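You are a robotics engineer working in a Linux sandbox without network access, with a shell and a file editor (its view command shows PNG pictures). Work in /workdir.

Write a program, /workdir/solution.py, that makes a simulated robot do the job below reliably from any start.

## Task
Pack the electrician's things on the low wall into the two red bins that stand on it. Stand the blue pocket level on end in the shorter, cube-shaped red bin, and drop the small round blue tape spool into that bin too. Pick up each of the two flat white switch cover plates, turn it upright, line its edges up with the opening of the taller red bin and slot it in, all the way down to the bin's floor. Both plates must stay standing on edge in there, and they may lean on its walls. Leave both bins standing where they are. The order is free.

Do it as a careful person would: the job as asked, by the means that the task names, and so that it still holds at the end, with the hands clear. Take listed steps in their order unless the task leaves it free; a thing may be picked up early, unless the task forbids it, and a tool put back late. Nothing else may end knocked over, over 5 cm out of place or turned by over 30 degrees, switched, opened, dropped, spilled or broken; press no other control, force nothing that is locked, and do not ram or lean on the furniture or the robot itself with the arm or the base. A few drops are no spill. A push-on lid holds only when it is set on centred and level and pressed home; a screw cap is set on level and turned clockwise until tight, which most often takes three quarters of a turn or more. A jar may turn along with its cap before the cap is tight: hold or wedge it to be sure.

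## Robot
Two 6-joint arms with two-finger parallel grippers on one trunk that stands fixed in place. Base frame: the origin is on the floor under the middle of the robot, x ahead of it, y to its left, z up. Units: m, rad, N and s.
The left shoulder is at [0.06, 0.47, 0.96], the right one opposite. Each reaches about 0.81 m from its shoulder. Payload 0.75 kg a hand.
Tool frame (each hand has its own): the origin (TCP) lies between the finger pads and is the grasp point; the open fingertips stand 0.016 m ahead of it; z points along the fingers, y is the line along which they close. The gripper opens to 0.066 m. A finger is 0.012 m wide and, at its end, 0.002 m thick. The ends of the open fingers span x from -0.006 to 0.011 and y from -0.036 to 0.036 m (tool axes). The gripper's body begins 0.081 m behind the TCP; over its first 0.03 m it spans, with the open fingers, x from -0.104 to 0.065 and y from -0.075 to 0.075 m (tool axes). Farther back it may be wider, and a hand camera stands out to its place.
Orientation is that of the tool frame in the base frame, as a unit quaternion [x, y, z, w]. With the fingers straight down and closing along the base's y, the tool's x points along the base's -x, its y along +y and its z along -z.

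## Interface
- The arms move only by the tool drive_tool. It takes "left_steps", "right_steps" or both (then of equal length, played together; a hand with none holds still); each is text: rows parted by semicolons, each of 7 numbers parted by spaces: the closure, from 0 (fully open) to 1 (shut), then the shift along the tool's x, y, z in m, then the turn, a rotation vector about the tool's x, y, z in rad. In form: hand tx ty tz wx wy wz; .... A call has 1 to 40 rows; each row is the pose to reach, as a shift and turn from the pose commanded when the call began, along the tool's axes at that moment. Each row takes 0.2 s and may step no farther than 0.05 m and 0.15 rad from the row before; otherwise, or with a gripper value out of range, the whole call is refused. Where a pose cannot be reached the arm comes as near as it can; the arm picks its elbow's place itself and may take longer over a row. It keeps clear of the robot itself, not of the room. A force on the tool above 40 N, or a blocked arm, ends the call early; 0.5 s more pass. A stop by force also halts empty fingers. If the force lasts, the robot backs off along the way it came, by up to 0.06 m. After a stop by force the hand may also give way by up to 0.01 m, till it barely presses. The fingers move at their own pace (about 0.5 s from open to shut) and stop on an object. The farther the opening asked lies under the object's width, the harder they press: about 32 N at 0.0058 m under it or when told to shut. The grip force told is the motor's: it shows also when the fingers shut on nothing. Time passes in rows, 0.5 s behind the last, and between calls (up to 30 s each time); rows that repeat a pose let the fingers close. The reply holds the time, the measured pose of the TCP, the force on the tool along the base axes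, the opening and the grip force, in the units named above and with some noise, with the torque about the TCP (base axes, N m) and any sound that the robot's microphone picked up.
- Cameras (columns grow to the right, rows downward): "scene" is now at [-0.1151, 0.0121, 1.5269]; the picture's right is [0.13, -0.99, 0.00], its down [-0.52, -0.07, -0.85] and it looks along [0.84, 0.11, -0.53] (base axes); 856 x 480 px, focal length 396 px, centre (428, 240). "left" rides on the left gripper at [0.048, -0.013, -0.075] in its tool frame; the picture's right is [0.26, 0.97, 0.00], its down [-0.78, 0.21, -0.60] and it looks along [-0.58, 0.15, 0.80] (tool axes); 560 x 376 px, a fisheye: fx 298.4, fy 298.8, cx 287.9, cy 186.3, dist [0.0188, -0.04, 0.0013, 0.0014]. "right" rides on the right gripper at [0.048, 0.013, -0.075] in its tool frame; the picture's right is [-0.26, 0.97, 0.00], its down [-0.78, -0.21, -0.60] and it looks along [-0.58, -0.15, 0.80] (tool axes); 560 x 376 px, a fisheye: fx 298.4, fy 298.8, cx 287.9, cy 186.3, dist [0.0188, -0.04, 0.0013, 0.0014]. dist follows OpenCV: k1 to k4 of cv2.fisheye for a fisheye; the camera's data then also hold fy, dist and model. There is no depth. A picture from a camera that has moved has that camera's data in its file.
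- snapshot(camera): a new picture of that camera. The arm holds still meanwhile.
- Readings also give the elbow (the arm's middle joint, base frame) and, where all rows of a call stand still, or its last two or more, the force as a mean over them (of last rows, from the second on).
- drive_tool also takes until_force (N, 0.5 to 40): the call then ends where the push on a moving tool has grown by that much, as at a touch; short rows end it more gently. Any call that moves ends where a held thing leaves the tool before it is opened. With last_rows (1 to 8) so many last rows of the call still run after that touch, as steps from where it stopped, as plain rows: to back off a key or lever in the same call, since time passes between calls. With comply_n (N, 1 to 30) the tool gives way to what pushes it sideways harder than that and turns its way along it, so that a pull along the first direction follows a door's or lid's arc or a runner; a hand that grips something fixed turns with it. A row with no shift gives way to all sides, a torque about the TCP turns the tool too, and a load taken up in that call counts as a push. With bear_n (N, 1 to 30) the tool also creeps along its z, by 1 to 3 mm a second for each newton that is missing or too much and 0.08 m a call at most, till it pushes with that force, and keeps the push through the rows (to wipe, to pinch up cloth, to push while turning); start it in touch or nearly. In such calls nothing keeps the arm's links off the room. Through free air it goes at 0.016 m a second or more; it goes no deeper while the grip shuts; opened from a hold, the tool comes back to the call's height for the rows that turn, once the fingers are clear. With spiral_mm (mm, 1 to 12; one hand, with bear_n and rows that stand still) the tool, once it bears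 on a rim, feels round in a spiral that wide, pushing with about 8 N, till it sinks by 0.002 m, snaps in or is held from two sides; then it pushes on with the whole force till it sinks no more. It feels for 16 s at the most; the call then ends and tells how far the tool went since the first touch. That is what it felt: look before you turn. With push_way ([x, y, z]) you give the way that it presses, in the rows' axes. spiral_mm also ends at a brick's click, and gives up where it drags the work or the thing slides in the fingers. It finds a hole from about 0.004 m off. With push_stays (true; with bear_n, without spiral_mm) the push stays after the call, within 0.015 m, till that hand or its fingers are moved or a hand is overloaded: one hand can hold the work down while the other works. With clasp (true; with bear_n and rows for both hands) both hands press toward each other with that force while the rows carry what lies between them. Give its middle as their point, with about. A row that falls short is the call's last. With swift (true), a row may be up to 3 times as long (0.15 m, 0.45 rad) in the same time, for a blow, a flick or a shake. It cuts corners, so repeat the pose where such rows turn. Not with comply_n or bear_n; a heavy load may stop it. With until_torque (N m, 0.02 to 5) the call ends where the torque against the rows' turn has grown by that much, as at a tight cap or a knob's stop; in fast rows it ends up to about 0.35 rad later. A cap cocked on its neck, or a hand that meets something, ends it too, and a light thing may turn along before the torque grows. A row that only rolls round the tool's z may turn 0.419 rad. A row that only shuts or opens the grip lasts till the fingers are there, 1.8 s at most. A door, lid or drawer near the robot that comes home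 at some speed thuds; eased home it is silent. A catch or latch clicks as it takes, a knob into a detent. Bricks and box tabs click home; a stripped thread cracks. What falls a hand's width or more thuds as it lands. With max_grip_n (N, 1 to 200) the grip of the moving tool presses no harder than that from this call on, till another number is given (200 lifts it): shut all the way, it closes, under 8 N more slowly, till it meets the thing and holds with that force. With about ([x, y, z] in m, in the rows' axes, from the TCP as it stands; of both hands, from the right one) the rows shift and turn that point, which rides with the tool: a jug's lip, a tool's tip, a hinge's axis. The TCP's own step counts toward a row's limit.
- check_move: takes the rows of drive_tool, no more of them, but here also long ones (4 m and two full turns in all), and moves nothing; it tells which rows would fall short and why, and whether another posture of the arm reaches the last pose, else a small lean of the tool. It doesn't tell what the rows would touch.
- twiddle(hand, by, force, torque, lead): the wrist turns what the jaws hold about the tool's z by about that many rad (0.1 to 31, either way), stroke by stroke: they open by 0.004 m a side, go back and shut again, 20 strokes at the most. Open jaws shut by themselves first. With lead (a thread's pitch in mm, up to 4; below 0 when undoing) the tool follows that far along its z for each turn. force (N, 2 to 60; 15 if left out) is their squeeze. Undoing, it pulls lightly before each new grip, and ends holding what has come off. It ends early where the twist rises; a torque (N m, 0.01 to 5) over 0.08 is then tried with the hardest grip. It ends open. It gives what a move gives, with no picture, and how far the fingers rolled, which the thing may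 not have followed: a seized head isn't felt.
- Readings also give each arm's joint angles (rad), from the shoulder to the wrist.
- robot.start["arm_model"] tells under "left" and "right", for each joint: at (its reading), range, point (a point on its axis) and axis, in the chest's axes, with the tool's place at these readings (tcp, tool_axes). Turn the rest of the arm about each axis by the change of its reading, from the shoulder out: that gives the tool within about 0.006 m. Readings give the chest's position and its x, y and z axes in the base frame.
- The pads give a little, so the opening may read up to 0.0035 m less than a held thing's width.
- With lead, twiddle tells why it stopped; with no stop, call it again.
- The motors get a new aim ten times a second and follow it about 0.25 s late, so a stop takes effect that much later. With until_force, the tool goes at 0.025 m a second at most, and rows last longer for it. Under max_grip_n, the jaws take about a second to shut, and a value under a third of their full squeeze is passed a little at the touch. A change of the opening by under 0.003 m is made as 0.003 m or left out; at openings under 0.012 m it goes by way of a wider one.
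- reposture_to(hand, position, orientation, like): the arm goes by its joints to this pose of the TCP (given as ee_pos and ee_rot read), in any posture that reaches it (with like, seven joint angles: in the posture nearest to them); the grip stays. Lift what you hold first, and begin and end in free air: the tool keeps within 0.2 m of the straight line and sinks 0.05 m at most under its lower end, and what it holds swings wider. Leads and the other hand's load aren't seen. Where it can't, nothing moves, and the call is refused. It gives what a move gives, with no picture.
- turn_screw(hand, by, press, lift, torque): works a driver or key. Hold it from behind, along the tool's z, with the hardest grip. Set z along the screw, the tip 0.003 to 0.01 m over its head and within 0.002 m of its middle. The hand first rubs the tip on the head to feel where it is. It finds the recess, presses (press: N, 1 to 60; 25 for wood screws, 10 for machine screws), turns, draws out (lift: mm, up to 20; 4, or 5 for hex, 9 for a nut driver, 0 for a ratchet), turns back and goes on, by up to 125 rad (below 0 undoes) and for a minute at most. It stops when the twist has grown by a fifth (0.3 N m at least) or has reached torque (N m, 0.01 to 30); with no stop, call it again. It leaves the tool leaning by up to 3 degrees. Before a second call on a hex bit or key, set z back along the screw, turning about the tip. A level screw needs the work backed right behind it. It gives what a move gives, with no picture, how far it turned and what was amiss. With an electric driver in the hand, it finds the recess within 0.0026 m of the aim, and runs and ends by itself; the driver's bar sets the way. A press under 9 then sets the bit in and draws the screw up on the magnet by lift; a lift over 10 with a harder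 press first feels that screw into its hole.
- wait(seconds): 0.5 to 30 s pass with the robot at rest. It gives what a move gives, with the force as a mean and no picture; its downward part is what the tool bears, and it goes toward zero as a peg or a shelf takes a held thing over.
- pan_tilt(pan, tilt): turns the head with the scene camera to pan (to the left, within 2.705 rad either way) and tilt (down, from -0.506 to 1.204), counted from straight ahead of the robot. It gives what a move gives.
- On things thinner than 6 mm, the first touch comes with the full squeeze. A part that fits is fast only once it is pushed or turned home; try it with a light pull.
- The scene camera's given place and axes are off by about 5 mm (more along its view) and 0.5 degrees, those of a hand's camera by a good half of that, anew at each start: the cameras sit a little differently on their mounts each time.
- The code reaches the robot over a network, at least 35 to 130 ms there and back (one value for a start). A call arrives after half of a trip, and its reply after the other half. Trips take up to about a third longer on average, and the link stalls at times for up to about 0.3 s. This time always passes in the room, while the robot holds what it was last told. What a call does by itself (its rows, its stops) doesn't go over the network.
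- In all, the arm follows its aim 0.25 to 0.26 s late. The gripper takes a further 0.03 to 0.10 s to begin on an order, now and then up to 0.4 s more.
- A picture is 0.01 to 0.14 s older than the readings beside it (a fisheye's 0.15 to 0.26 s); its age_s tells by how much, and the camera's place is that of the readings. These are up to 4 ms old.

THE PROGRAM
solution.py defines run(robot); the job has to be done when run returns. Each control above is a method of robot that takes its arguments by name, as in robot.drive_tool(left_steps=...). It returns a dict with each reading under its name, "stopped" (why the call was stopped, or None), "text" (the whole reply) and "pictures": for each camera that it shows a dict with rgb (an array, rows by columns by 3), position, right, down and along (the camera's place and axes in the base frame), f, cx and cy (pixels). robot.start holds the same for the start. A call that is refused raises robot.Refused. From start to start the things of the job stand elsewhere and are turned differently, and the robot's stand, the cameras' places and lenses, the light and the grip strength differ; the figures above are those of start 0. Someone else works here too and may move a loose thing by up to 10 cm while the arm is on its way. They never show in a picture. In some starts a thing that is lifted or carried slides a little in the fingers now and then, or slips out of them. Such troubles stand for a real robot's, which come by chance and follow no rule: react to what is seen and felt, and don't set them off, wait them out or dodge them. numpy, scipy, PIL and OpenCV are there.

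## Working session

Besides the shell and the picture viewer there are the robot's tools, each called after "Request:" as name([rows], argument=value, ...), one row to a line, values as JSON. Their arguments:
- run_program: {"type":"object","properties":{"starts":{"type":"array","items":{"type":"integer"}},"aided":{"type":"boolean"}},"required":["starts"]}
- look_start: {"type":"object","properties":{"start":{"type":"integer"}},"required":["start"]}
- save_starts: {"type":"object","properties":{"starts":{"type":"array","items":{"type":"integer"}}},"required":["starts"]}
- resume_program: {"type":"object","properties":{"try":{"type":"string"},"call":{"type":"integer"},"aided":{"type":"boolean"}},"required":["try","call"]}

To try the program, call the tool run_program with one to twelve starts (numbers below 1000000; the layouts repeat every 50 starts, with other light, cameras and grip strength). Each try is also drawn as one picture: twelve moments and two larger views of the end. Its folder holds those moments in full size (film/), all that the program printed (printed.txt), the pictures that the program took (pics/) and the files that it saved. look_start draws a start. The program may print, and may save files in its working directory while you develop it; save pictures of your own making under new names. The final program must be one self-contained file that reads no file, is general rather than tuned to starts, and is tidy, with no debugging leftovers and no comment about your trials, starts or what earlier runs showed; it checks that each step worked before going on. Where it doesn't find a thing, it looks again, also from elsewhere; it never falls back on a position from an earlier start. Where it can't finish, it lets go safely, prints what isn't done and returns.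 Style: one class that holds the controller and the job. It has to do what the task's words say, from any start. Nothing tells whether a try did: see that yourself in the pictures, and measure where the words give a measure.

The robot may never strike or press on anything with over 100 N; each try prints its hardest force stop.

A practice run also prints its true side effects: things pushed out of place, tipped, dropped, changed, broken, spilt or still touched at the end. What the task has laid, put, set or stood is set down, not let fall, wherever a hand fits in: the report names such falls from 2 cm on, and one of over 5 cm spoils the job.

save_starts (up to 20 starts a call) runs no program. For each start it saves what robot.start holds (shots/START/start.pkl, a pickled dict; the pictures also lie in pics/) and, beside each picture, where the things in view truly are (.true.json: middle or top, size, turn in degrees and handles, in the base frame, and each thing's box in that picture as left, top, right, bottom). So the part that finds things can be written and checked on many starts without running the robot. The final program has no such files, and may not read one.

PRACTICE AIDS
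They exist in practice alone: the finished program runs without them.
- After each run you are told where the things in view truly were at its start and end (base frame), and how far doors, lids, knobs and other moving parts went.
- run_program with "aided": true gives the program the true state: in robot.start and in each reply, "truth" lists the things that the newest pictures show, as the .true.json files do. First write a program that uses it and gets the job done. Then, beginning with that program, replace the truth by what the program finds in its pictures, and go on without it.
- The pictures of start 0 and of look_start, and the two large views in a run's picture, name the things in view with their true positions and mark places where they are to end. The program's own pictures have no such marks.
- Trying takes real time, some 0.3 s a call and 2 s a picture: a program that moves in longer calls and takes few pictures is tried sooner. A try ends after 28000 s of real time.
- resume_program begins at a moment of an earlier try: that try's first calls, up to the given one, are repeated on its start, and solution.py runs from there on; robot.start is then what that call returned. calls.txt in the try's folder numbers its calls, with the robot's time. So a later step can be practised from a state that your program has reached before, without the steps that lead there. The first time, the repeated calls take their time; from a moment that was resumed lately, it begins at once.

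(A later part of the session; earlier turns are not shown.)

```bash
cd /workdir/dev; sed -n 352,412p p1_base.py; sed -n 1,370p p2_ctrl.py
```

```text
    peak = np.maximum(peak - 0.4 * peak.max(1, keepdims=True), 0) + 1e-9
    lit = inside[:, len(offsets) // 2].sum(-1) > (150 if colour == "pale" else 60)
    lit |= outside[:, len(offsets) // 2].sum(-1) > 150
    return offsets[best] + peak @ around / 2 / peak.sum(1), score[rows, best], lit


def verdict(agreement, telling, leverage):
    """How well an outline's telling points agree with a picture: all of them, and those that fix the worse axis."""
    match = agreement[telling].mean() if telling.any() else 0.0
    weights = ramp(np.abs(leverage[telling]), 0.15, 0.5)
    return Record(match=match, shown=int(telling.sum()),
                  worst=((agreement[telling] @ weights + 4 * match) / (weights.sum(0) + 4)).min())


def blot_match(likely, outline, reach):
    """Slides an outline over a map; gives the scores of the shifts, and the shifts."""
    corner = np.floor(outline.min(0)).astype(int) - 5
    size = np.ceil(outline.max(0)).astype(int) + 6 - corner
    inside = np.zeros(size[::-1], np.uint8)
    cv2.fillConvexPoly(inside, cv2.convexHull(np.round((outline - corner) * 16).astype(np.int32)), 1, shift=4)
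    border = cv2.dilate(inside, np.ones((5, 5), np.uint8)) - inside
    kernel = (inside / inside.sum() - 0.7 * border / border.sum()).astype(np.float32)
    columns, rows = (np.arange(c - reach, c + s + reach) for c, s in zip(corner, size))
    patch = sampled(likely, np.dstack(np.meshgrid(columns, rows)))
    shifts = np.dstack(np.meshgrid(*[np.arange(-reach, reach + 1)] * 2)).reshape(-1, 2)
    return cv2.matchTemplate(patch, kernel, cv2.TM_CCORR).ravel(), shifts


def best_of(candidates, rate, enough, least):
    """The candidate whose clearance, counted up to enough, most outweighs its cost.

    Candidates are pairs of a cost (in metres of clearance) and a choice. rate gets a choice and
    the clearance that it needs to win; it gives a record with a clearance, or None.
    """
    best = None
    for cost, choice in sorted(candidates, key=lambda pair: pair[0]):
        needed = max(least, best.score + cost) if best else least
        if needed >= enough:
            break
        rated = rate(choice, needed)
        if rated and rated.clearance > needed:
            rated.score = min(rated.clearance, enough) - cost - getattr(rated, "cost", 0)
            if not best or rated.score > best.score:
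                best = rated
    return best


def choices(*options):
    """Every combination of options, each a mapping from a value to its cost, as candidates."""
    return [(sum(option[value] for option, value in zip(options, choice)), choice)
            for choice in itertools.product(*options)]


def costs(values, rate, best=0):
    return {value: rate * abs(value - best) for value in values}


class Setback(Exception):
    """A step didn't work; the scene has to be looked at afresh."""


class Packer:
    """The controller and the job."""

    MOUNT = {"scene": slice(0, 6), "left": slice(6, 12), "right": slice(12, 18)}
    JOINTS = {"left": slice(18, 24), "right": slice(24, 30)}
    NAMES = ("wall", "tall bin", "cube bin", "level", "spool", "first plate", "second plate")

    def __init__(self, robot):
        self.robot = robot
        self.reading = robot.start
        self.arms = {hand: self.read_arm(hand) for hand in HANDS}
        self.angles = {hand: self.read_joints(hand) for hand in HANDS}
        self.things = {name: Record(name=name, model=MODELS.get("plate" if "plate" in name else name),
                                    slot=slice(30 + 6 * k, 36 + 6 * k), pose=None, holder=None,
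                                    packed=False, done=False, least=0.45, searches=0,
                                    missed=False, was_at=None, lay_at=None, stand=None, inside=None)
                       for k, name in enumerate(self.NAMES)}
        self.wall, self.tall, self.cube, self.level, self.spool, *self.plates = self.things.values()
        spread = [0.005] * 3 + [0.6 * DEG] * 3 + ([0.002, 0.002, 0.004] + [0.35 * DEG] * 3) * 2
        spread += [angle * DEG for angle in (1, 1, 1.3, 3, 2.5, 3)] * 2 + [0] * 6 * len(self.things)
        self.state = np.zeros(len(spread))
        self.covariance = np.diag(np.square(spread))
        self.gains = {}
        self.span, self.clutter = (0.0, 0.0), []
        self.upset = False

    # ------------------------------------------------------------ the arms' geometry

    def read_arm(self, hand):
        model = self.robot.start["arm_model"][hand]
        shoulder, elbow, wrist = (np.array(model["point"][k]) for k in (1, 3, 5))
        upper, fore = elbow - shoulder, wrist - elbow
        limits, q = np.delete(np.array(model["range"]), 2, 0), np.delete(self.reading[f"{hand}_joint angles"], 2)
        return Record(shoulder=shoulder + np.round(self.reading["chest position"], 3),
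                      upper=np.linalg.norm(upper), fore=np.linalg.norm(fore),
                      palm=np.linalg.norm(model["tcp"] - wrist),
                      crook=model["at"][3] - math.acos(unit(upper) @ unit(fore)),
                      sense=model["axis"][0][2], low=limits[:, 0] + 0.06, high=limits[:, 1] - 0.06,
                      aim=None, goal=q, ways=np.zeros(6), trim=np.zeros(6),
                      gap=FULL_GAP, calibrated_at=q, way_out=[], calibrated=False)

    def read_joints(self, hand):
        """The joint readings, refined by the finer reading of the tool's position."""
        q = np.delete(self.reading[f"{hand}_joint angles"], 2)
        here = self.links(hand, q)[2][:3, 3]
        slope = np.array([self.links(hand, q + 1e-5 * way)[2][:3, 3] - here for way in np.eye(6)]).T * 1e5
        return q + np.linalg.pinv(slope, rcond=0.1) @ (self.reading[f"{hand}_ee_pos"] - here)

    def joints(self, hand):
        return self.angles[hand]

    def links(self, hand, q):
        """Poses of the upper arm, the forearm and the tool."""
        arm = self.arms[hand]
        upper = frame(arm.shoulder, Z * arm.sense * q[0]) @ spin(Y, q[1] + arm.crook)
        fore = upper @ frame(Z * arm.upper, Y * (q[2] - arm.crook))
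        wrist = fore @ frame(Z * arm.fore, Z * arm.sense * q[3]) @ spin(Y, q[4])
        return upper, fore, wrist @ frame(Z * arm.palm, Z * arm.sense * q[5])

    def tool_at(self, hand, q, state=None):
        """Where the tool truly is when the joints read q."""
        return self.links(hand, q + (self.state if state is None else state)[self.JOINTS[hand]])[2]

    def tool(self, hand):
        return self.tool_at(hand, self.joints(hand))

    def postures(self, hand, pose):
        """The joint readings that put the tool at a pose."""
        arm = self.arms[hand]
        wrist = pose[:3, 3] - pose[:3, 2] * arm.palm - arm.shoulder
        cosine = (wrist @ wrist - arm.upper ** 2 - arm.fore ** 2) / (2 * arm.upper * arm.fore)
        if not -0.99 < cosine < math.cos(0.12):
            return []
        bend, heading = math.acos(cosine), heading_of(wrist)
        lean = (math.atan2(math.hypot(wrist[0], wrist[1]), wrist[2])
                - math.atan2(arm.fore * math.sin(bend), arm.upper + arm.fore * cosine))
        rest = (spin(Z, heading) @ spin(Y, lean + bend))[:3, :3].T @ pose[:3, :3]
        found = []
        for flip in (1, -1):
            q = np.array([arm.sense * heading, lean - arm.crook, bend + arm.crook,
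                          arm.sense * math.atan2(flip * rest[1, 2], flip * rest[0, 2]),
                          flip * math.acos(max(-1.0, min(1.0, rest[2, 2]))),
                          arm.sense * math.atan2(flip * rest[2, 1], -flip * rest[2, 0])])
            q -= self.state[self.JOINTS[hand]]
            if np.all(q > arm.low) and np.all(q < arm.high):
                found.append(q)
        return found

    def posture(self, hand, pose, near):
        return min(self.postures(hand, pose), key=lambda q: np.abs(q - near).sum(), default=None)

    def trace(self, hand, poses, start):
        """Joint readings along a path from a posture, or None if the arm can't follow it."""
        path = [start]
        for pose in poses:
            q = self.posture(hand, pose, path[-1])
            if q is None or np.abs(q - path[-1]).max() > 0.7:
                return None
            path.append(q)
        return path[1:]

    def entry(self, hand, poses):
        """The easiest posture from which the arm can follow a path, with its cost, or None."""
        path = subdivided(poses, 0.025, 0.2)
        traces = [self.trace(hand, path, q) for q in self.postures(hand, poses[0])]
        entries = [Record(q=trace[0], cost=max(self.strain(hand, q) for q in trace)) for trace in traces
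                   if trace and min(q[2] for q in trace) > self.arms[hand].crook + 0.3]
        return min(entries, key=lambda entry: entry.cost, default=None)

    def strain(self, hand, q):
        """A cost for postures that are twisted, stretched or near the wrist's dead point."""
        arm = self.arms[hand]
        return (0.0004 * abs(q[3]) + 0.0001 * abs(q[5]) + 0.01 * max(0, 0.3 - abs(q[4]))
                + 0.01 * max(0, 0.5 - q[2] + arm.crook)
                + 0.01 * max(0, 0.25 - min(np.min(q - arm.low), np.min(arm.high - q))))

    # ------------------------------------------------------------ what stands in the way

    def place(self, thing):
        return self.tool(thing.holder) @ thing.pose if thing.holder else thing.pose

    def held(self, hand):
        return next((thing for thing in self.things.values() if thing.holder == hand), None)

    def obstacles(self, *but, wall=True):
        bodies = [placed(thing.model.body, thing.pose) for thing in self.things.values()
                  if thing.pose is not None and not thing.holder and thing is not self.wall
                  and not any(thing is other for other in but)]
        if wall:
            bodies.append(placed(WALL, self.wall.pose))
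        return joined(bodies + self.clutter)

    def fence_off(self):
        """Keeps the hands away from whatever stands on the wall beyond the job's things."""
        for thing in self.things.values():
            if thing.model and thing.pose is not None and not thing.holder:
                along = placed(thing.model.body, thing.pose).points[:, 1]
                self.span = min(self.span[0], along.min()), max(self.span[1], along.max())
        near = self.wall.pose[0, 3]
        self.clutter = [solid(box((near - 0.01, end + side * start, WALL_TOP),
                                  (near + WALL_WIDTH + 0.01, end + side * 0.5, WALL_TOP + height)), 0.015)
                        for side, end in zip((-1, 1), self.span) for start, height in ((0.006, 0.075), (0.13, 0.35))]

    # ------------------------------------------------------------ moving

    def lag(self, hand, q, ways):
        """How far the joints come to rest beyond their aim, by weight and by friction."""
        upper, fore, tool = self.links(hand, q)
        out = unit(np.cross(upper[:3, 1], Z))
        wrist = tool[:3, 3] - tool[:3, 2] * self.arms[hand].palm
        elbow_out, wrist_out, tool_out = ((point - upper[:3, 3]) @ out for point in (fore[:3, 3], wrist, tool[:3, 3]))
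        at_shoulder = 0.010 * elbow_out + 0.022 * wrist_out + 0.018 * tool_out + 0.005
        at_elbow = 0.008 * (wrist_out + tool_out - 2 * elbow_out)
        sag = np.array([0, at_shoulder, at_elbow, 0, 0.02 * (tool_out - wrist_out), 0])
        return sag - ways * np.array([0.002, 0.68 * at_shoulder, 0.005, 0.003, 0.004, 0.005])

    def aim_for(self, hand, q):
        """The joint aims that bring the arm from its last goal to q."""
        arm = self.arms[hand]
        arm.ways = np.where(np.abs(q - arm.goal) > 0.001, np.sign(q - arm.goal), arm.ways)
        arm.goal = q
        return q + arm.trim - self.lag(hand, q, arm.ways)

    def order(self, control, **arguments):
        reply = getattr(self.robot, control)(**arguments)
        if "left_ee_pos" in reply:
            self.reading = reply
            self.angles = {hand: self.read_joints(hand) for hand in HANDS}
        return reply

    def drive(self, hand, aims, **options):
        """Sends tool poses as rows, with the opening last asked for."""
        arm = self.arms[hand]
        aims = subdivided([arm.aim] + aims, 0.045, 0.14)[1:]
        for k in range(0, len(aims), 40):
            steps = [inverse(arm.aim) @ aim for aim in aims[k:k + 40]]
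            rows = [[1 - arm.gap / FULL_GAP, *step[:3, 3], *turn_of(step)] for step in steps]
            text = "; ".join(" ".join(f"{value:.5f}" for value in row) for row in rows)
            reply = self.order("drive_tool", **{f"{hand}_steps": text}, **options)
            arm.aim = arm.aim @ steps[-1]
            if reply["stopped"]:
                self.lose_aim(hand)
                raise Setback(f"the {hand} arm was stopped: {reply['stopped']}")

    def lose_aim(self, hand):
        """After a stop the arm aims at about where it is."""
        arm = self.arms[hand]
        arm.goal, arm.ways, arm.trim = self.joints(hand), np.zeros(6), np.zeros(6)
        arm.aim = self.links(hand, arm.goal - self.lag(hand, arm.goal, arm.ways))[2]

    def follow(self, hand, poses, speed=0.08):
        """Moves the tool along straight lines through the poses."""
        arm = self.arms[hand]
        path = subdivided([self.tool_at(hand, arm.goal)] + poses, speed * 0.2, speed * 1.2)[1:]
        postures = self.trace(hand, path, arm.goal)
        if postures is None:
            raise Setback(f"a path is out of the {hand} arm's reach")
        aims = [self.links(hand, self.aim_for(hand, q))[2] for q in postures]
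        self.drive(hand, aims + aims[-1:])

    def settle(self, hand, tolerance=0.002):
        """Corrects the aim till the readings are at the goal."""
        arm = self.arms[hand]
        for _ in range(3):
            q = self.joints(hand)
            distance, angle = apart(self.tool_at(hand, q), self.tool_at(hand, arm.goal))
            if distance < tolerance and angle < 8 * tolerance:
                return
            short = np.where(np.abs(arm.goal - q) > 0.002, arm.goal - q, 0)
            onward = short * arm.ways >= 0
            arm.trim = np.clip(arm.trim + np.where(onward, 0.8, 0.4) * short, -0.02, 0.02)
            arm.ways = np.where(onward | (np.abs(short) < 0.004), arm.ways, -arm.ways)
            self.drive(hand, [self.links(hand, self.aim_for(hand, arm.goal))[2]] * 2)

    def set_gap(self, hand, gap, **options):
        arm = self.arms[hand]
        arm.gap = gap
        self.drive(hand, [arm.aim] * 3, **options)

    def swing(self, hand, q, stride=0.9):
        """Moves by the joints, in stretches short enough to stay on the planned path."""
        arm = self.arms[hand]
        start = arm.goal
        count = max(1, math.ceil(np.max(np.abs(q - start) * [1, 1, 1, 0.7, 1, 0.4]) / stride))
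        arm.trim = np.zeros(6)
        for k in range(1, count + 1):
            reached, stop = arm.goal, start + (q - start) * k / count
            aim = self.aim_for(hand, stop)
            pose = self.links(hand, aim)[2]
            try:
                reply = self.order("reposture_to", hand=hand, position=pose[:3, 3].tolist(),
                                   orientation=Rotation.from_matrix(pose[:3, :3]).as_quat().tolist(),
                                   like=np.insert(aim, 2, 0).tolist())
            except self.robot.Refused as refusal:
                arm.goal = reached
                if stride < 0.15:
                    raise Setback(f"the {hand} arm refused a move: {refusal}") from None
                self.swing(hand, stop, stride / 2.5)
                continue
            arm.aim = pose
            if reply["stopped"]:
                self.lose_aim(hand)
                raise Setback(f"the {hand} arm was stopped: {reply['stopped']}")

    def hops(self, hand, start, goal, point):
        """Ways from start to goal that keep a point of the tool, as seen from above, on the line between."""
        arm = self.arms[hand]

        def spot(q):
            return carried(self.tool_at(hand, q), point)

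        def bent(q, target):
            for _ in range(5):
                slope = np.array([spot(q + 1e-4 * way) - spot(q) for way in np.eye(6)[:3]]).T * 1e4
                q = q + np.r_[np.clip(np.linalg.pinv(slope, rcond=0.05) @ (target - spot(q)), -0.3, 0.3), 0, 0, 0]
                q = np.clip(q, np.maximum(arm.low, [-9, -9, arm.crook + 0.3, -9, -9, -9]), arm.high)
            return q

        a, b, found = spot(start), spot(goal), []
        shares = np.linspace(0, 1, max(5, math.ceil(np.abs(goal - start).max() / 0.6) + 2))[1:-1]
        for up, (sets_off, arrives) in itertools.product((0, 0.03, 0.06, 0.1), ((0, 1), (0.3, 1), (0.2, 0.75))):
            targets = [a + (b - a) * [s, ramp(s, sets_off, arrives), s ** 0.5] + Z * up * math.sin(math.pi * s) ** 0.5
                       for s in shares]
            found.append((0.05 * up, [bent(start + (goal - start) * s, target) for s, target in zip(shares, targets)]))
        return found

    def route(self, hand, start, goal):
        """Postures from start to goal between which the hand and its load stay clear."""
        obstacles, load = self.obstacles(), self.held(hand)
        model = hand_model(hand, round(max(self.arms[hand].gap, self.reading[f"{hand}_finger_gap"]) * 1000))
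        if load:
            model = joined([model, placed(load.model.body, load.pose)])

        def room_at(q):
            return clearance(placed(model, self.tool_at(hand, q)), obstacles, 0.04)

        def detours(q):
            shifts = ((0, 0.05), (0, 0.1), (0, 0.16), (0.06, 0.03), (0.06, 0.1), (0.13, 0.06), (0.2, 0.15))
            moved = [(back, up, self.posture(hand, frame((-back, 0, up)) @ self.tool_at(hand, q), q))
                     for back, up in shifts]
            return [(0.02 * up + 0.04 * back, via) for back, up, via in moved if via is not None]

        @lru_cache(maxsize=None)
        def stretch(a, b):
            a, b = np.array(a), np.array(b)
            count = math.ceil(np.abs(b - a) @ [0.6, 0.6, 0.5, 0.2, 0.3, 0.12] / 0.04) + 2
            return min(room_at(q) for q in np.linspace(a, b, count))

        def rate(vias, _):
            stops = [tuple(q) for q in (start, *vias, goal)]
            return Record(stops=[*vias, goal], clearance=min(map(stretch, stops, stops[1:])))

        first, middle, last = detours(start), detours((start + goal) / 2), detours(goal)
        candidates = [(0, [])] + [(cost, [via]) for cost, via in first + middle + last]
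        candidates += [(a + b, [one, two]) for (a, one), (b, two) in itertools.product(first, last)]
        if load and np.abs(goal - start).max() > 0.25:
            candidates = [(cost + 0.012, vias) for cost, vias in candidates] + self.hops(hand, start, goal, load.pose[:3, 3])
        enough = min(0.035, room_at(start), room_at(goal))
        best = best_of(candidates, rate, enough, min(0.012, enough - 0.004))
        if not best:
            raise Setback(f"no clear way for the {hand} arm")
        return best.stops

    def travel(self, hand, q):
        for stop in self.route(hand, self.arms[hand].goal, q):
            self.swing(hand, stop)

    def parking(self, hand):
        y = self.arms[hand].shoulder[1]
        return self.postures(hand, frame((0.27, y + math.copysign(0.08, y), 1.16)) @ pointing(0, 0))[0]

    # ------------------------------------------------------------ the filter

    def put(self, thing, pose, spread, holder=None):
        """Starts a thing's estimate afresh, in the base frame or in that of the hand that holds it."""
        thing.pose, thing.holder = pose, holder
        self.covariance[thing.slot] = self.covariance[:, thing.slot] = 0
        self.blur(thing.slot, spread)

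    def blur(self, slot, spread):
        self.covariance[slot, slot] += np.diag(np.square(spread))

    def doubt(self, thing, shift, turn):
        """Allows that a thing on the wall has slid and turned."""
        self.blur(thing.slot, [shift, shift, 0, 0, 0, turn])

    @staticmethod
    def corrected(thing, state):
        """A thing's pose with its part of a state; held things turn about the grip."""
        error = state[thing.slot]
        pivot = np.zeros(3) if thing.holder else thing.pose[:3, 3]
        return frame(pivot + error[:3], error[3:]) @ frame(-pivot) @ thing.pose

    def poses_in(self, view, state):
        """The camera's pose and the things' poses that a state stands for."""
        tools = {hand: self.tool_at(hand, view.joints[hand], state) for hand in HANDS}
        mount = state[self.MOUNT[view.camera]]
        camera = tools.get(view.camera, np.eye(4)) @ view.mount @ frame(mount[:3], mount[3:])
        return [camera] + [tools.get(thing.holder, np.eye(4)) @ self.corrected(thing, state)
                           for thing in self.things.values() if thing.pose is not None]

    def take(self, camera):
        """A new picture, in colours set by the wall's wood, with the robot's own parts masked."""
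        self.order("wait", seconds=0.5)
        picture = self.order("snapshot", camera=camera)["pictures"][camera]
        told = frame(picture["position"])
        told[:3, :3] = Rotation.from_matrix(np.array([picture[k] for k in ("right", "down", "along")]).T).as_matrix()
        joints = {hand: self.joints(hand) for hand in HANDS}
        lens = Record(focal=np.array([picture["f"], picture.get("fy", picture["f"])]),
                      centre=np.array([picture["cx"], picture["cy"]]) - 0.5, dist=picture.get("dist"))
        mount = told if camera == "scene" else inverse(self.links(camera, joints[camera])[2]) @ told
        view = Record(camera=camera, lens=lens, mount=mount, joints=joints, image=picture["rgb"].astype(np.float32))
        pose = self.poses_in(view, self.state)[0]
        height, width = view.image.shape[:2]
        grid = np.dstack(np.meshgrid(np.arange(1.5, width, 4), np.arange(1.5, height, 4)))
        rays = rays_of(lens, pose, grid.reshape(-1, 2))
        covered = np.zeros(len(rays), bool)
        for hand in HANDS:
            upper, fore, tool = self.links(hand, joints[hand] + self.state[self.JOINTS[hand]])
            parts = [placed(fingers_model(round(self.reading[f"{hand}_finger_gap"] * 1000)), tool)]
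            if hand != camera:
                parts += [placed(palm_model(hand), tool), placed(LINK, fore), placed(LINK, upper)]
            covered |= np.isfinite(first_hit(joined(parts), pose[:3, 3], rays, 0.003 if hand == camera else 0.005))
        if lens.dist is not None:
            covered |= rays @ pose[:3, 2] < math.cos(1.0)
        view.free = cv2.resize(1 - covered.reshape(grid.shape[:2]).astype(np.float32), (width, height))
        if self.wall.pose is not None:
            self.balance(view, pose)
        return view
```

```bash
cd /workdir/dev; cat p3_job.py
```

```text
    # ------------------------------------------------------------ planning

    def passage(self, hand, poses, gap, obstacles, needed, **notes):
        """Rates a path of the hand by its clearance and by the strain of the arm."""
        if not all(self.postures(hand, pose) for pose in poses):
            return None
        space = room(hand_model(hand, round(gap * 1000)), poses[::-1], obstacles, needed)
        entry = space > needed and self.entry(hand, poses)
        return entry and Record(hand=hand, poses=poses, gap=gap, clearance=space, q=entry.q, cost=entry.cost, **notes)

    def viewpoint(self, hand, target, slant, distance, swerve=0):
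        """A posture whose camera looks down at a point from about that slant and distance."""
        obstacles, heading = self.obstacles(), heading_of(target - self.arms[hand].shoulder)
        model = hand_model(hand, round(FULL_GAP * 1000))

        def rate(choice, needed):
            turned, slanted, roll, away = choice
            pose = (frame(target) @ pointing(heading + turned * DEG, slanted * DEG, roll * DEG)
                    @ frame(-Z * away, Y * 25 * DEG) @ frame(-CAMERA))
            entry = self.entry(hand, [pose])
            return entry and Record(q=entry.q, cost=entry.cost, clearance=room(model, [pose], obstacles, limit=0.05))

        best = best_of(choices(costs((swerve - 25, swerve, swerve + 25), 0.0002, swerve),
                               costs(range(slant, slant + 50, 8), 0.0005, slant),
                               costs((0, -90, 90, -150, 150), 0.00001),
                               costs((distance - 0.03, distance, distance + 0.04), 0.1, distance)), rate, 0.05, 0.02)
        if not best:
            raise Setback(f"the {hand} hand finds no place to look from")
        return best.q

    def toward(self, hand, pose):
        """The level direction from a shoulder to a pose."""
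        return unit((pose[:3, 3] - self.arms[hand].shoulder) * [1, 1, 0])

    def stand_off(self, hand, pose, shift):
        """A shifted tool pose that leans toward the robot as far as the arm's reach needs."""
        back, arm = np.cross(self.toward(hand, pose), Z), self.arms[hand]
        for lean in range(0, 21, 4):
            moved = frame(pose[:3, 3] + shift, back * lean * DEG) @ frame(-pose[:3, 3]) @ pose
            if np.linalg.norm(moved[:3, 3] - moved[:3, 2] * arm.palm - arm.shoulder) < 0.965 * (arm.upper + arm.fore):
                break
        return moved

    def plan_standing(self, hand, grip):
        """How to lower the level, held like this, into a far corner of the cube bin."""
        obstacles, (length, width, thick) = self.obstacles(self.level), self.level.model.size
        floor = self.cube.pose @ frame(Z * (BIN_FLOOR - self.cube.model.size[2] / 2))
        half = self.cube.model.size[0] / 2 - 0.005 - BIN_WALL - 0.005
        corners = {corner: 0.004 * (1 - unit(floor[:3, :2] @ corner) @ self.toward(hand, self.cube.pose))
                   for corner in itertools.product((-1, 1), repeat=2)}

        def rate(choice, needed):
            corner, turn = choice
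            foot = np.abs(spin(Z, turn * DEG)[:2, :2]) @ [width / 2, thick / 2]
            stand = frame((*(corner * (half - foot)), length / 2 + BIN_FLOOR - self.cube.model.size[2] / 2)) @ hanging(turn * DEG)
            path = [frame(Z * height) @ stand for height in (0.11, 0.07, 0.03, 0)]
            poses = [self.cube.pose @ pose @ inverse(grip) for pose in path]
            return self.passage(hand, poses + [poses[-1] @ frame(-Z * 0.06)], width + 0.02, obstacles, needed, path=path)

        return best_of(choices(corners, {turn: 0.003 * (turn % 90 > 0) for turn in range(0, 360, 30)}), rate, 0.012, 0.003)

    def plan_level(self, hand):
        """A grip across the level, toward the end that will be its top."""
        obstacles = self.obstacles(self.level, wall=False)
        wall = placed(WALL, frame(-Z * 0.008) @ self.wall.pose)
        obstacles, standing = joined([obstacles, wall]), {}

        def rate(choice, needed):
            end, cant, up, tilt, roll = choice
            hold = frame((-up, 0, 0.0002 * abs(cant) - 0.003)) @ pointing(0, tilt * DEG, roll * DEG) @ frame(-FINGERTIP)
            canted = spin(Z, end * DEG) @ spin(X, cant * DEG)
            grasp = self.level.pose @ canted @ hold
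            pick = self.passage(hand, [self.stand_off(hand, grasp, -0.06 * grasp[:3, 2]), grasp], FULL_GAP, obstacles,
                                needed, end=spin(Z, end * DEG), hold=spin(X, cant * DEG) @ hold)
            if pick and choice[2:] not in standing:
                standing[choice[2:]] = self.plan_standing(hand, inverse(hold))
            if pick and standing[choice[2:]]:
                pick.cost += 0.012 - standing[choice[2:]].score
                return pick
            return None

        return best_of(choices({0: 0, 180: 0}, costs((0, -6, 6, -12, 12), 0.0003),
                               costs((0.015, 0.025, 0.035, 0.045, 0.06), 0.1, 0.025),
                               costs((0, 15, 30, 45), 0.00005, 30), {0: 0, 180: 0.003}), rate, 0.012, 0.003)

    def plan_spool(self, hand, lying, least=0.003):
        """A grip across the middle of the spool's upper flange, with the spool lying at a pose."""
        wall = placed(WALL, frame(-Z * 0.009) @ self.wall.pose)
        obstacles = joined([self.obstacles(self.spool, wall=False), wall])
        heading = heading_of(lying[:3, 3] - self.arms[hand].shoulder)

        def rate(choice, needed):
            swerve, tilt = choice
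            grasp = (frame(lying[:3, 3] - Z * 0.001, Z * (heading + swerve * DEG))
                     @ frame(X * 0.007 * math.tan(tilt * DEG)) @ pointing(0, tilt * DEG) @ frame(-FINGERTIP))
            return self.passage(hand, [self.stand_off(hand, grasp, -0.05 * grasp[:3, 2]), grasp], FULL_GAP, obstacles, needed,
                                end=np.eye(4), hold=inverse(lying) @ grasp)

        return best_of(choices(costs(range(-75, 76, 15), 0.00003), costs((0, 10, 20, 30, 38, 45), 0.00008, 10)),
                       rate, 0.01, least)

    def plan_laying(self, hand, insets, alongs, for_other=False):
        """How to lay the load flat on the wall, at the best of some places; if asked, within the other hand's reach."""
        load, things = self.held(hand), self.obstacles(wall=False)
        obstacles = joined([things, placed(WALL, frame(-Z * 0.009) @ self.wall.pose)])
        gap = min(FULL_GAP, self.reading[f"{hand}_finger_gap"] + 0.025)

        def rate(choice, needed):
            inset, along, swerve = choice
            spot = (self.wall.pose[0, 3] + inset, along, WALL_TOP + load.model.size[2] / 2)
            lying = frame(spot, Z * swerve * DEG) @ frame(turn=turn_of(load.lay_at))
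            down = lying @ inverse(load.pose)
            poses = [self.stand_off(hand, down, Z * 0.04), down, self.stand_off(hand, down, -0.045 * down[:3, 2])]
            plan = self.passage(hand, poses, gap, obstacles, needed,
                                path=[inverse(self.wall.pose) @ pose @ load.pose for pose in poses[:2]])
            pickup = plan and (self.plan_spool(other_hand(hand), frame(spot), needed) if for_other else plan)
            if pickup:
                plan.clearance = min(plan.clearance, pickup.clearance, room(load.model.body, [lying], things))
                plan.cost += pickup.cost
            return pickup and plan

        return best_of(choices(insets, alongs, costs(range(-45, 46, 15), 0.00002)), rate, 0.008, 0.002)

    def plan_drop(self, hand):
        """How to bring the spool as far down into the cube bin as the fingers fit, beside the level."""
        obstacles, grip = self.obstacles(), self.spool.pose
        held_tilt = math.acos(min(1.0, abs(grip[2, 2]))) / DEG
        rim = self.cube.pose[:3, 3] + Z * self.cube.model.size[2] / 2
        away = unit((rim - self.level.pose[:3, 3]) * [1, 1, 0]) if self.level.packed else np.zeros(3)
        heading = heading_of(self.toward(hand, self.cube.pose))

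        def rate(choice, needed):
            swerve, tilt, aside, depth = choice
            spot = rim + away * aside - Z * depth
            turn = pointing(heading + swerve * DEG, tilt * DEG)
            poses = [frame(spot + Z * up - turn[:3, :3] @ grip[:3, 3]) @ turn for up in (depth + 0.035, 0.015, 0)]
            plan = self.passage(hand, poses, 0.06, obstacles, needed, path=[inverse(self.cube.pose) @ pose @ grip for pose in poses])
            if plan:
                fall = [frame(spot), frame((*spot[:2], WALL_TOP + 0.03))]
                plan.clearance = min(plan.clearance, room(self.spool.model.body, fall, obstacles) + 0.002)
            return plan

        return best_of(choices(costs(range(-60, 61, 15), 0.00001), costs((0, 10, 20, 30, 40), 0.00004, held_tilt),
                               costs((0.004, 0.009, 0.014, 0.019), 0.05, 0.014),
                               costs((0.03, 0.022, 0.014, 0.006, -0.002, -0.012), 0.15, 0.03)), rate, 0.006, 0.002)

    @staticmethod
    def plate_hold(angle):
        """The tool on a plate's end, turned by an angle in its plane, with the camera looking along the plate."""
        tip = (0.015 - MODELS["plate"].size[0] / 2, min(0.024, 0.00055 * angle), 0)
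        return frame(tip) @ pointing(angle * DEG, math.pi / 2, math.pi / 2) @ frame(-FINGERTIP)

    def slotted(self, turn, aside, lean, height=0.0, along=0.0):
        """A plate on edge in the tall bin, in the bin's frame: turned, set aside, leaning and raised."""
        foot = frame(Z * (BIN_FLOOR - self.tall.model.size[2] / 2), Z * turn) @ frame((along, aside, 0), -X * lean)
        return foot @ frame(Z * (height + MODELS["plate"].size[0] / 2)) @ hanging(0)

    def plan_slotting(self, hand, plate, holds):
        """How to lower a plate into the tall bin, for the best of some holds (each with its cost).

        The plate is let go leaning to one side, so that it comes to rest on that wall and leaves
        room for the other. Its foot would skid if it stood far from that wall, or askew.
        On the way in it may lean toward the robot, as far as the reach needs.
        """
        tall, length = self.tall, plate.model.size[0]
        depth = tall.model.size[2] - BIN_FLOOR
        back = tall.pose[:3, :3].T @ np.cross(self.toward(hand, tall.pose), Z)
        obstacles, walls = self.obstacles(plate), placed(tall.model.body, tall.pose)
        first = next((other for other in self.plates if other.packed), None)
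        taken = [placed(solid(first.model.skins[0] * [1, 1.3, 1]), first.pose)] if first else []
        landing = 0.03 if first and slant_of(first.pose) > 30 * DEG else 0.009

        def tipped(stand, height, tip):
            pose = frame(Z * 0.035 * math.sin(tip)) @ self.slotted(*stand, height)
            pivot = carried(pose, X * (length - np.clip(depth - height, 0, length)) / 2)
            return frame(pivot, back * tip) @ frame(-pivot) @ pose

        def plate_room(pose):
            """The room round the plate; deep in the bin the tapered walls and the first plate may guide it."""
            body = placed(plate.model.body, tall.pose @ pose)
            guided = 0.0035 * ramp(pose[2, 3], 0.06, 0.01)
            return min([clearance(body, walls, 0.02) + guided] + [clearance(body, other, 0.02) + 0.0025 for other in taken])

        def way_in(hold, stand, drop, tip, needed):
            heights = [depth + 0.014, *np.linspace(depth - 0.012, drop, 5)]
            path = [tipped(stand, height, tip * DEG * min(1.0, (height - drop) / (depth - drop)) ** 1.7) for height in heights]
            plan = self.passage(hand, [tall.pose @ pose @ hold for pose in path], 0.013, obstacles, needed,
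                                path=path, hold=hold, stand=stand, choice=(np.round(stand, 3), drop, tip))
            if plan:
                plan.clearance = min(plan.clearance, *map(plate_room, path[:-1]))
                plan.cost += tip * 0.00003
            return plan

        @lru_cache(maxsize=None)
        def foot_room(stand):
            return plate_room(self.slotted(*stand, landing))

        def rate(choice, needed):
            (turn, aside, side), k, lean, drop = choice
            hold, plans = holds[k][1], []
            stands = [(turn, aside - side * step, side * lean * DEG) for step in ((0,) if first else (0.009, 0))]
            for stand in stands:
                last = tall.pose @ self.slotted(*stand, drop) @ hold
                space = foot_room(stand) > needed and self.postures(hand, last) and room(hand_model(hand, 13), [last], obstacles)
                if not space or space <= needed:
                    return None
            for stand in stands:
                plans.append(best_of([(tip * 0.00003, tip) for tip in (0, 8, 16, 24, 32)],
                                     partial(way_in, hold, stand, drop), 0.005, needed))
                if not plans[-1]:
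                    return None
            plans[-1].clearance = min([plan.clearance for plan in plans] + [foot_room(stand) for stand in stands])
            return plans[-1]

        asides = {0.004: 0.0003, 0.002: 0, 0: 0.0008, -0.002: 0.003}
        if first:
            asides = {aside: -0.2 * aside + 0.5 * max(0, -0.011 - aside) for aside in np.arange(-0.034, 0.013, 0.002)}
        places = {}
        for quarters, side, aside in itertools.product(range(4), (-1, 1), asides):
            turn, narrow = quarters * math.pi / 2, quarters % 2
            foot = side * (aside + narrow * (tall.model.size[0] - tall.model.size[1]) / 2)
            if foot_room((turn, foot, side * 5 * DEG)) > 0.0015:
                places[turn, foot, side] = asides[aside] + 0.005 * narrow
        drops = {0.001: 0, 0.006: 0.0004, 0.011: 0.001, 0.016: 0.002, 0.023: 0.005, 0.03: 0.007, 0.038: 0.01}
        return best_of(choices(places, {k: cost for k, (cost, _) in enumerate(holds)},
                               {5: 0.0008, 6.5: 0.0002, 8: 0, 12: 0.0004, 16: 0.0008},
                               {drop: cost for drop, cost in drops.items() if drop > landing - 0.01}), rate, 0.005, 0.0015)

    def plan_pickup(self, hand, plate, lying, hold, needed=0.004):
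        """How to pinch a plate, lying at a pose, by an end that stands out over the wall's edge."""
        obstacles, plans = self.obstacles(plate), []
        for end in (spin(Z, 0), spin(Z, math.pi), spin(X, math.pi), spin(Y, math.pi)):
            grasp = frame(Z * 0.001) @ lying @ end @ hold
            if grasp[0, 2] > 0.4 and grasp[0, 3] < self.wall.pose[0, 3]:
                before = grasp @ frame(-Z * 0.045)
                plans.append(self.passage(hand, [frame(Z * 0.04) @ before, before, grasp], 0.036, obstacles, needed,
                                          end=end, hold=hold))
        return max(filter(None, plans), key=lambda plan: min(plan.clearance, 0.008) - plan.cost, default=None)

    def plan_stroke(self, hand, plate, start, finish, needed=0.002):
        """How to set both fingertips on a plate to slide it from one pose to another."""
        obstacles, turn = self.obstacles(plate, wall=False), apart(start, finish)[1]
        half = plate.model.size / 2

        def rate(choice, needed):
            skew, gap, along, flip, tilt = choice
            touch = frame((along, 0, half[2]), Z * (skew + flip) * DEG)
            if np.any(np.abs(carried(touch, np.outer((-gap / 2, gap / 2), Y))[:, :2]) > half[:2] - 0.009):
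                return None
            hold = touch @ pointing(0, tilt * DEG) @ frame(-FINGERTIP - X * 0.005 * (tilt > 0))
            poses = [between(start, finish, share) @ hold for share in (0, 0.5, 1)]
            above = [self.stand_off(hand, pose, Z * 0.04) for pose in poses[::2]]
            return self.passage(hand, [above[0], *poses, above[1]], gap, obstacles, needed, hold=hold)

        return best_of(choices(costs((90, 70, 110, 50, 130, 25, 155, 0), 0.00002, 90), {FULL_GAP: 0, 0.044: 0.001 + 0.004 * turn},
                               costs((0, -0.012, 0.012, -0.025, 0.025), 0.1), {0: 0, 180: 0},
                               costs((0, 15, 30, 42), 0.00005)), rate, 0.01, needed)

    def plan_sliding(self, hand, plate, hold):
        """The first of the strokes that bring a plate to where it can be pinched."""
        obstacles, start = self.obstacles(plate, wall=False), plate.pose
        yaw, (x, y, z) = heading_of(start[:3, 0]), start[:3, 3]
        cramped = min(0.0, clearance(placed(plate.model.body, start), obstacles) - 0.005)

        @lru_cache(maxsize=None)
        def pickup(inset, shift, heading):
            return self.plan_pickup(hand, plate, frame((self.wall.pose[0, 3] + inset, y + shift, z), Z * heading * DEG), hold)

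        @lru_cache(maxsize=None)
        def stroke(a, b):
            return self.plan_stroke(hand, plate, frame((*a[:2], z), Z * a[2]), frame((*b[:2], z), Z * b[2]))

        def rate(choice, needed):
            inset, shift, heading, way, shift_first = choice
            turn = wrapped(heading * DEG - yaw, math.pi)
            turn -= way * math.copysign(math.pi, turn)
            goal = np.array([self.wall.pose[0, 3] + inset, y + shift, yaw + turn])
            stops = [np.array([x, y, yaw])] + [np.array([(x + goal[0]) / 2, y + shift, yaw])] * shift_first
            stops += list(np.linspace(stops[-1], goal, math.ceil(abs(turn) / (42 * DEG) + 1e-6) + 1)[1:])
            poses = [frame((*stop[:2], z), Z * stop[2]) for stop in stops]
            plan = pickup(inset, shift, heading)
            if not plan or plan.clearance <= needed:
                return None
            sweep = room(plate.model.body, subdivided(poses, 0.012, 0.15)[1:], obstacles, limit=0.01)
            space = min(plan.clearance, 0.0075 + (sweep - cramped / 2) / 2)
            strokes = []
            for a, b in zip(stops, stops[1:]):
                strokes.append(space > needed and stroke(tuple(a.round(4)), tuple(b.round(4))))
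                if not strokes[-1]:
                    return None
                space = min(space, strokes[-1].clearance)
            return Record(**{**vars(strokes[0]), "clearance": space, "cost": plan.cost}, finish=poses[1])

        candidates = choices({0.026: 0, 0.022: 0.0007, 0.018: 0.002}, costs((0, -0.008, 0.008, -0.016, 0.016, -0.03, 0.03, -0.05, 0.05), 0.03),
                             {heading: 0 for heading in range(-50, 51, 10)}, {0: 0, 1: 0}, {0: 0, 1: 0.001})
        turns = {(heading, way): abs(way * math.pi - abs(wrapped(heading * DEG - yaw, math.pi)))
                 for heading in range(-50, 51, 10) for way in (0, 1)}
        return best_of([(cost + 0.0015 * turns[choice[2:4]], choice) for cost, choice in candidates], rate, 0.01, 0.003)
```

```bash
cd /workdir/dev; sed -n 1,260p p4_exec.py
```

```text
    # ------------------------------------------------------------ keeping track of things

    def park(self, hand):
        if np.abs(self.parking(hand) - self.arms[hand].goal).max() > 0.2:
            self.travel(hand, self.parking(hand))

    def loose(self):
        return [thing for thing in self.things.values() if thing.model and not thing.holder and not thing.packed]

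    def survey(self):
        """Finds the things that aren't where they were thought to be: with the head, then with the hands."""
        missing = self.loose()
        for thing in missing:
            if thing.pose is not None:
                thing.was_at = thing.pose
        for pan, tilt in HEAD_TURNS:
            self.order("pan_tilt", pan=pan, tilt=tilt)
            view = self.take("scene")
            if self.wall.pose is None:
                self.find_wall(view)
            report = self.fit(view).report
            missing = self.find(view, [thing for thing in missing if thing.pose is None or (
                report[thing.name].worst < 0.4 if report[thing.name].shown > 12 else thing.missed)])
            if all(thing.searches > 1 for thing in missing):
                break
        if (pan, tilt) != HEAD_TURNS[0]:
            self.order("pan_tilt", pan=HEAD_TURNS[0][0], tilt=HEAD_TURNS[0][1])
        self.fence_off()
        for hand in HANDS:
            self.search(hand, [thing for thing in missing if thing.pose is None and thing.searches < 2])
        for thing in self.loose():
            thing.searches = 0 if thing.pose is not None else thing.searches + 1
            if thing.pose is not None and thing.was_at is not None:
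                if thing.model.colour == "red":
                    self.carry_contents(thing)
                if thing.missed and apart(thing.pose, thing.was_at)[0] < 0.008:
                    thing.least -= 0.15
            thing.missed = False
        self.fence_off()

    def search(self, hand, missing):
        """Looks along the wall for things with a hand's camera."""
        if not missing or self.held(hand):
            return
        for share in (0.9, 0.5, 0.1):
            spot = carried(self.wall.pose, np.array([WALL_WIDTH / 2, share * self.arms[hand].shoulder[1], 0]))
            with suppress(Setback):
                self.travel(hand, self.viewpoint(hand, spot, 15, 0.33))
                missing = self.find(self.take(hand), missing)
            if not missing:
                break
        self.park(hand)

    def carry_contents(self, vessel):
        """What is packed goes along with a bin that has been found anew."""
        period = math.pi if vessel is self.tall else math.pi / 2
        turn = heading_of(vessel.pose[:3, 0]) - heading_of(vessel.was_at[:3, 0])
        vessel.pose = vessel.pose @ spin(Z, wrapped(turn, period) - turn)
        for thing in self.plates if vessel is self.tall else [self.level]:
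            if thing.packed:
                self.stow(thing, thing.inside)

    def stow(self, thing, inside):
        """Notes where a thing stands in its bin."""
        thing.packed, thing.inside = True, inside
        self.put(thing, self.bin_for(thing).pose @ inside, [0] * 6)

    def bin_for(self, thing):
        return self.cube if thing.model.colour == "blue" else self.tall

    def play(self, thing):
        """How far a thing may have shifted and turned unnoticed: in the fingers, or on the wall."""
        if thing.holder:
            return [0.005, 0.0007, 0.005, 1 * DEG, 6 * DEG, 1 * DEG]
        return [0.007, 0.007, 0, 0, 0, 5 * DEG]

    def reconsider(self, view, thing, seen):
        """Starts a thing afresh if it fits the picture clearly better nearby; tells whether it does."""
        pose, covariance = thing.pose, self.covariance.copy()
        guesses = [pose]
        if thing.holder:
            guesses += [pose @ frame(X * shift) for shift in (-0.015, 0.015, -0.035, 0.035)]
            guesses += [spin(Y, angle * DEG) @ pose for angle in (-15, 15, -32, 32)]
        best = self.choose(view, thing, guesses, self.play(thing))
        if best.worst > 0.65 and best.match * best.shown > 1.15 * seen.match * seen.shown:
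            return True
        thing.pose, self.covariance = pose, covariance
        return False

    def confirm(self, camera, *things, trusting=False):
        """Looks, and makes sure that the things are about where they are thought to be."""
        view = self.take(camera)
        for thing in things:
            if thing.holder and not self.gripping(thing.holder):
                raise Setback(f"the {thing.name} has slipped out of the fingers")
            if thing.holder:
                self.blur(thing.slot, np.multiply(self.play(thing), 0.2))
        report = self.fit(view).report
        for thing in things:
            seen = report[thing.name]
            if seen.shown < 13 or thing.holder and (trusting or thing is self.spool):
                continue
            doubtful = seen.worst < (0.6 if thing.holder else thing.least)
            if doubtful and not self.reconsider(view, thing, seen) and not thing.holder:
                thing.missed = True
                raise Setback(f"the {thing.name} isn't where it was")
        return self.absorb(view)

    def gripping(self, hand):
        return self.reading[f"{hand}_finger_gap"] > 0.002

    def peer(self, hand, vessel):
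        """Looks into a bin from above; gives the picture with a grid of rays through the opening."""
        self.set_gap(hand, FULL_GAP)
        self.travel(hand, self.viewpoint(hand, vessel.pose[:3, 3] + Z * 0.04, 0, 0.18))
        view = self.confirm(hand, vessel)
        camera, steps = self.poses_in(view, self.state)[0], np.linspace(-0.46, 0.46, 80)
        spots = carried(vessel.pose, np.array(list(itertools.product(steps, steps, [0.5]))) * vessel.model.size)
        pixels = project(view.lens, camera, spots).reshape(len(steps), len(steps), 2)
        return Record(view=view, eye=camera[:3, 3], rays=unit(spots - camera[:3, 3]),
                      free=sampled(view.free, pixels) > 0.99, rgb=sampled(cv2.blur(view.image, (2, 2)), pixels))

    def calibrate(self, hand, *things):
        """Looks at things from two sides, which tells how far the arm is off its readings."""
        if self.arms[hand].calibrated:
            return
        middle = np.mean([thing.pose[:3, 3] for thing in things], axis=0)
        self.travel(hand, self.viewpoint(hand, middle, 30, 0.28, -10))
        self.look(hand)
        self.travel(hand, self.viewpoint(hand, middle, 5, 0.24, 15))
        view = self.take(hand)
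        if any(thing is self.tall for thing in things):
            self.choose(view, self.tall, [self.tall.pose, self.tall.pose @ spin(Z, math.pi / 2)], self.play(self.tall))
        self.absorb(view)
        self.arms[hand].calibrated = True

    def take_turn(self, hand):
        """Gets the other arm out of the way."""
        self.park(other_hand(hand))

    # ------------------------------------------------------------ picking up and setting down

    def arrive(self, hand, make_plan, *things, second_look=False):
        """Goes to the start of a plan, and plans again till a look from there bears the plan out."""
        for _ in range(4):
            plan = make_plan()
            if not plan:
                raise Setback(f"the {hand} hand finds no way to reach the {things[0].name}")
            before = [thing.pose for thing in things]
            if not self.held(hand) and self.arms[hand].gap != plan.gap:
                self.set_gap(hand, plan.gap)
            self.travel(hand, plan.q)
            self.confirm(hand, *things)
            if second_look:
                self.confirm("scene", things[-1])
            changes = np.array([apart(pose, thing.pose) for pose, thing in zip(before, things)])
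            if np.all(changes < (0.005, 4 * DEG)):
                plan.relative = [inverse(before[0]) @ pose for pose in plan.poses]
                return plan
        raise Setback(f"the {things[0].name} doesn't stay put")

    def back_out(self, hand):
        way_out, self.arms[hand].way_out = self.arms[hand].way_out, []
        if way_out:
            self.follow(hand, way_out)

    def pick(self, hand, thing, make_plan):
        """Takes hold of a thing by a plan, looking on the way in, and lifts it."""
        camera = "scene" if thing.model is MODELS["plate"] else hand
        plan = self.arrive(hand, make_plan, thing, second_look=camera != hand)
        *approach, grasp = plan.relative
        self.arms[hand].way_out = plan.poses[-2::-1]
        for stops, speed in (([*approach, between(approach[-1], grasp, 0.55)], 0.08), ([grasp], 0.04)):
            before = thing.pose
            self.follow(hand, [thing.pose @ stop for stop in stops], speed)
            self.confirm(camera, thing)
            if apart(before, thing.pose)[0] > 0.005:
                raise Setback(f"the {thing.name} has shifted")
        self.settle(hand, 0.003)
        for force in thing.model.squeezes:
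            self.set_gap(hand, 0, max_grip_n=force)
        if not thing.model.grips[0] < self.reading[f"{hand}_finger_gap"] < thing.model.grips[1]:
            self.set_gap(hand, plan.gap)
            raise Setback(f"the fingers didn't close on the {thing.name}")
        thing.lay_at = thing.pose @ plan.end
        self.put(thing, self.seated(thing, inverse(self.tool(hand)) @ thing.lay_at),
                 [0.002, 0.0005, 0.002, 1 * DEG, 3 * DEG, 1 * DEG], hand)
        self.arms[hand].way_out = []
        self.follow(hand, [self.stand_off(hand, self.tool(hand), Z * 0.035)], 0.05)
        self.confirm(camera, thing)

    def seated(self, thing, pose):
        """A thing's pose in the hand once the fingers have squared it and centred it."""
        faces = pose[:3, 2 if thing.model is MODELS["plate"] else 1]
        if thing is self.spool:
            faces = unit(Y - pose[1, 2] * pose[:3, 2])
        squared = frame(turn=np.cross(faces * np.sign(faces[1]), Y)) @ pose
        return frame(-Y * squared[1, 3]) @ squared

    def lower(self, hand, target, path, looks=(), feel=0.0):
        """Takes the load along a path in a target's frame, looking before some of its stops.

        With feel it goes up to that much further, till the arm falls behind its aim because
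        the load stands. An arm that stays behind well before the end has met something.
        """
        load, arm, end = self.held(hand), self.arms[hand], path[-1][2, 3]
        if feel:
            path = path[:-1] + [frame(Z * height) @ path[-1] for height in np.arange(0.012, -feel - 0.001, -0.004)]
        for k, stop in enumerate(path):
            if k in looks:
                self.confirm(hand, target, load, trusting=load is not self.level)
            arm.way_out.insert(0, self.tool_at(hand, arm.goal))
            goal = target.pose @ stop @ inverse(load.pose)
            self.follow(hand, [goal], 0.05)
            if stop[2, 3] > end + 0.01:
                self.settle(hand, 0.0038)
            behind = self.tool(hand)[2, 3] - goal[2, 3]
            left = behind + stop[2, 3] - end
            if behind > 0.007:
                self.follow(hand, [frame(Z * (behind - 0.003)) @ goal], 0.05)
                if left > 0.025:
                    raise Setback(f"the {load.name} has met something on its way down")
            if behind > 0.0038 and left < 0.025:
                return

    def release(self, hand, gap):
        """Opens the fingers; the load is then a thing of the room again."""
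        load = self.held(hand)
        pose = self.place(load)
        self.set_gap(hand, gap)
        self.put(load, pose, [0.003] * 3 + [2 * DEG] * 3)
        return load

    def put_in(self, hand, plan, looks, feel=0.0):
        """Lowers the load into a bin and lets go. One that slips out on the way down is looked for in the bin, too."""
        try:
            self.lower(hand, self.bin_for(self.held(hand)), plan.path, looks, feel)
        except Setback:
            if self.gripping(hand):
                raise
        self.stow(self.release(hand, plan.gap), plan.path[-1])

    def lay_down(self, hand, *places, **options):
        """Lays the load on the wall, at the best of some places."""
        load = self.held(hand)
        plan = self.arrive(hand, lambda: self.plan_laying(hand, *places, **options), load)
        self.lower(hand, self.wall, plan.path)
        self.release(hand, plan.gap)
        spot = (*load.pose[:2, 3], WALL_TOP + load.model.size[2] / 2)
        self.put(load, frame(spot, Z * heading_of(load.pose[:3, 0])), self.play(load))
        self.arms[hand].way_out = plan.poses[-1:]
        self.back_out(hand)
        self.confirm(hand, load)

    def put_back(self, hand):
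        """Lays a load that can't be packed now down about where it was picked up."""
        x, y = self.held(hand).lay_at[:2, 3]
        self.lay_down(hand, costs((0.022, 0.03, 0.042, 0.056, 0.07), 0.05, x - self.wall.pose[0, 3]),
                      costs(y + np.array([0, -0.015, 0.015, -0.04, 0.04, -0.08, 0.08]), 0.05, y))
```

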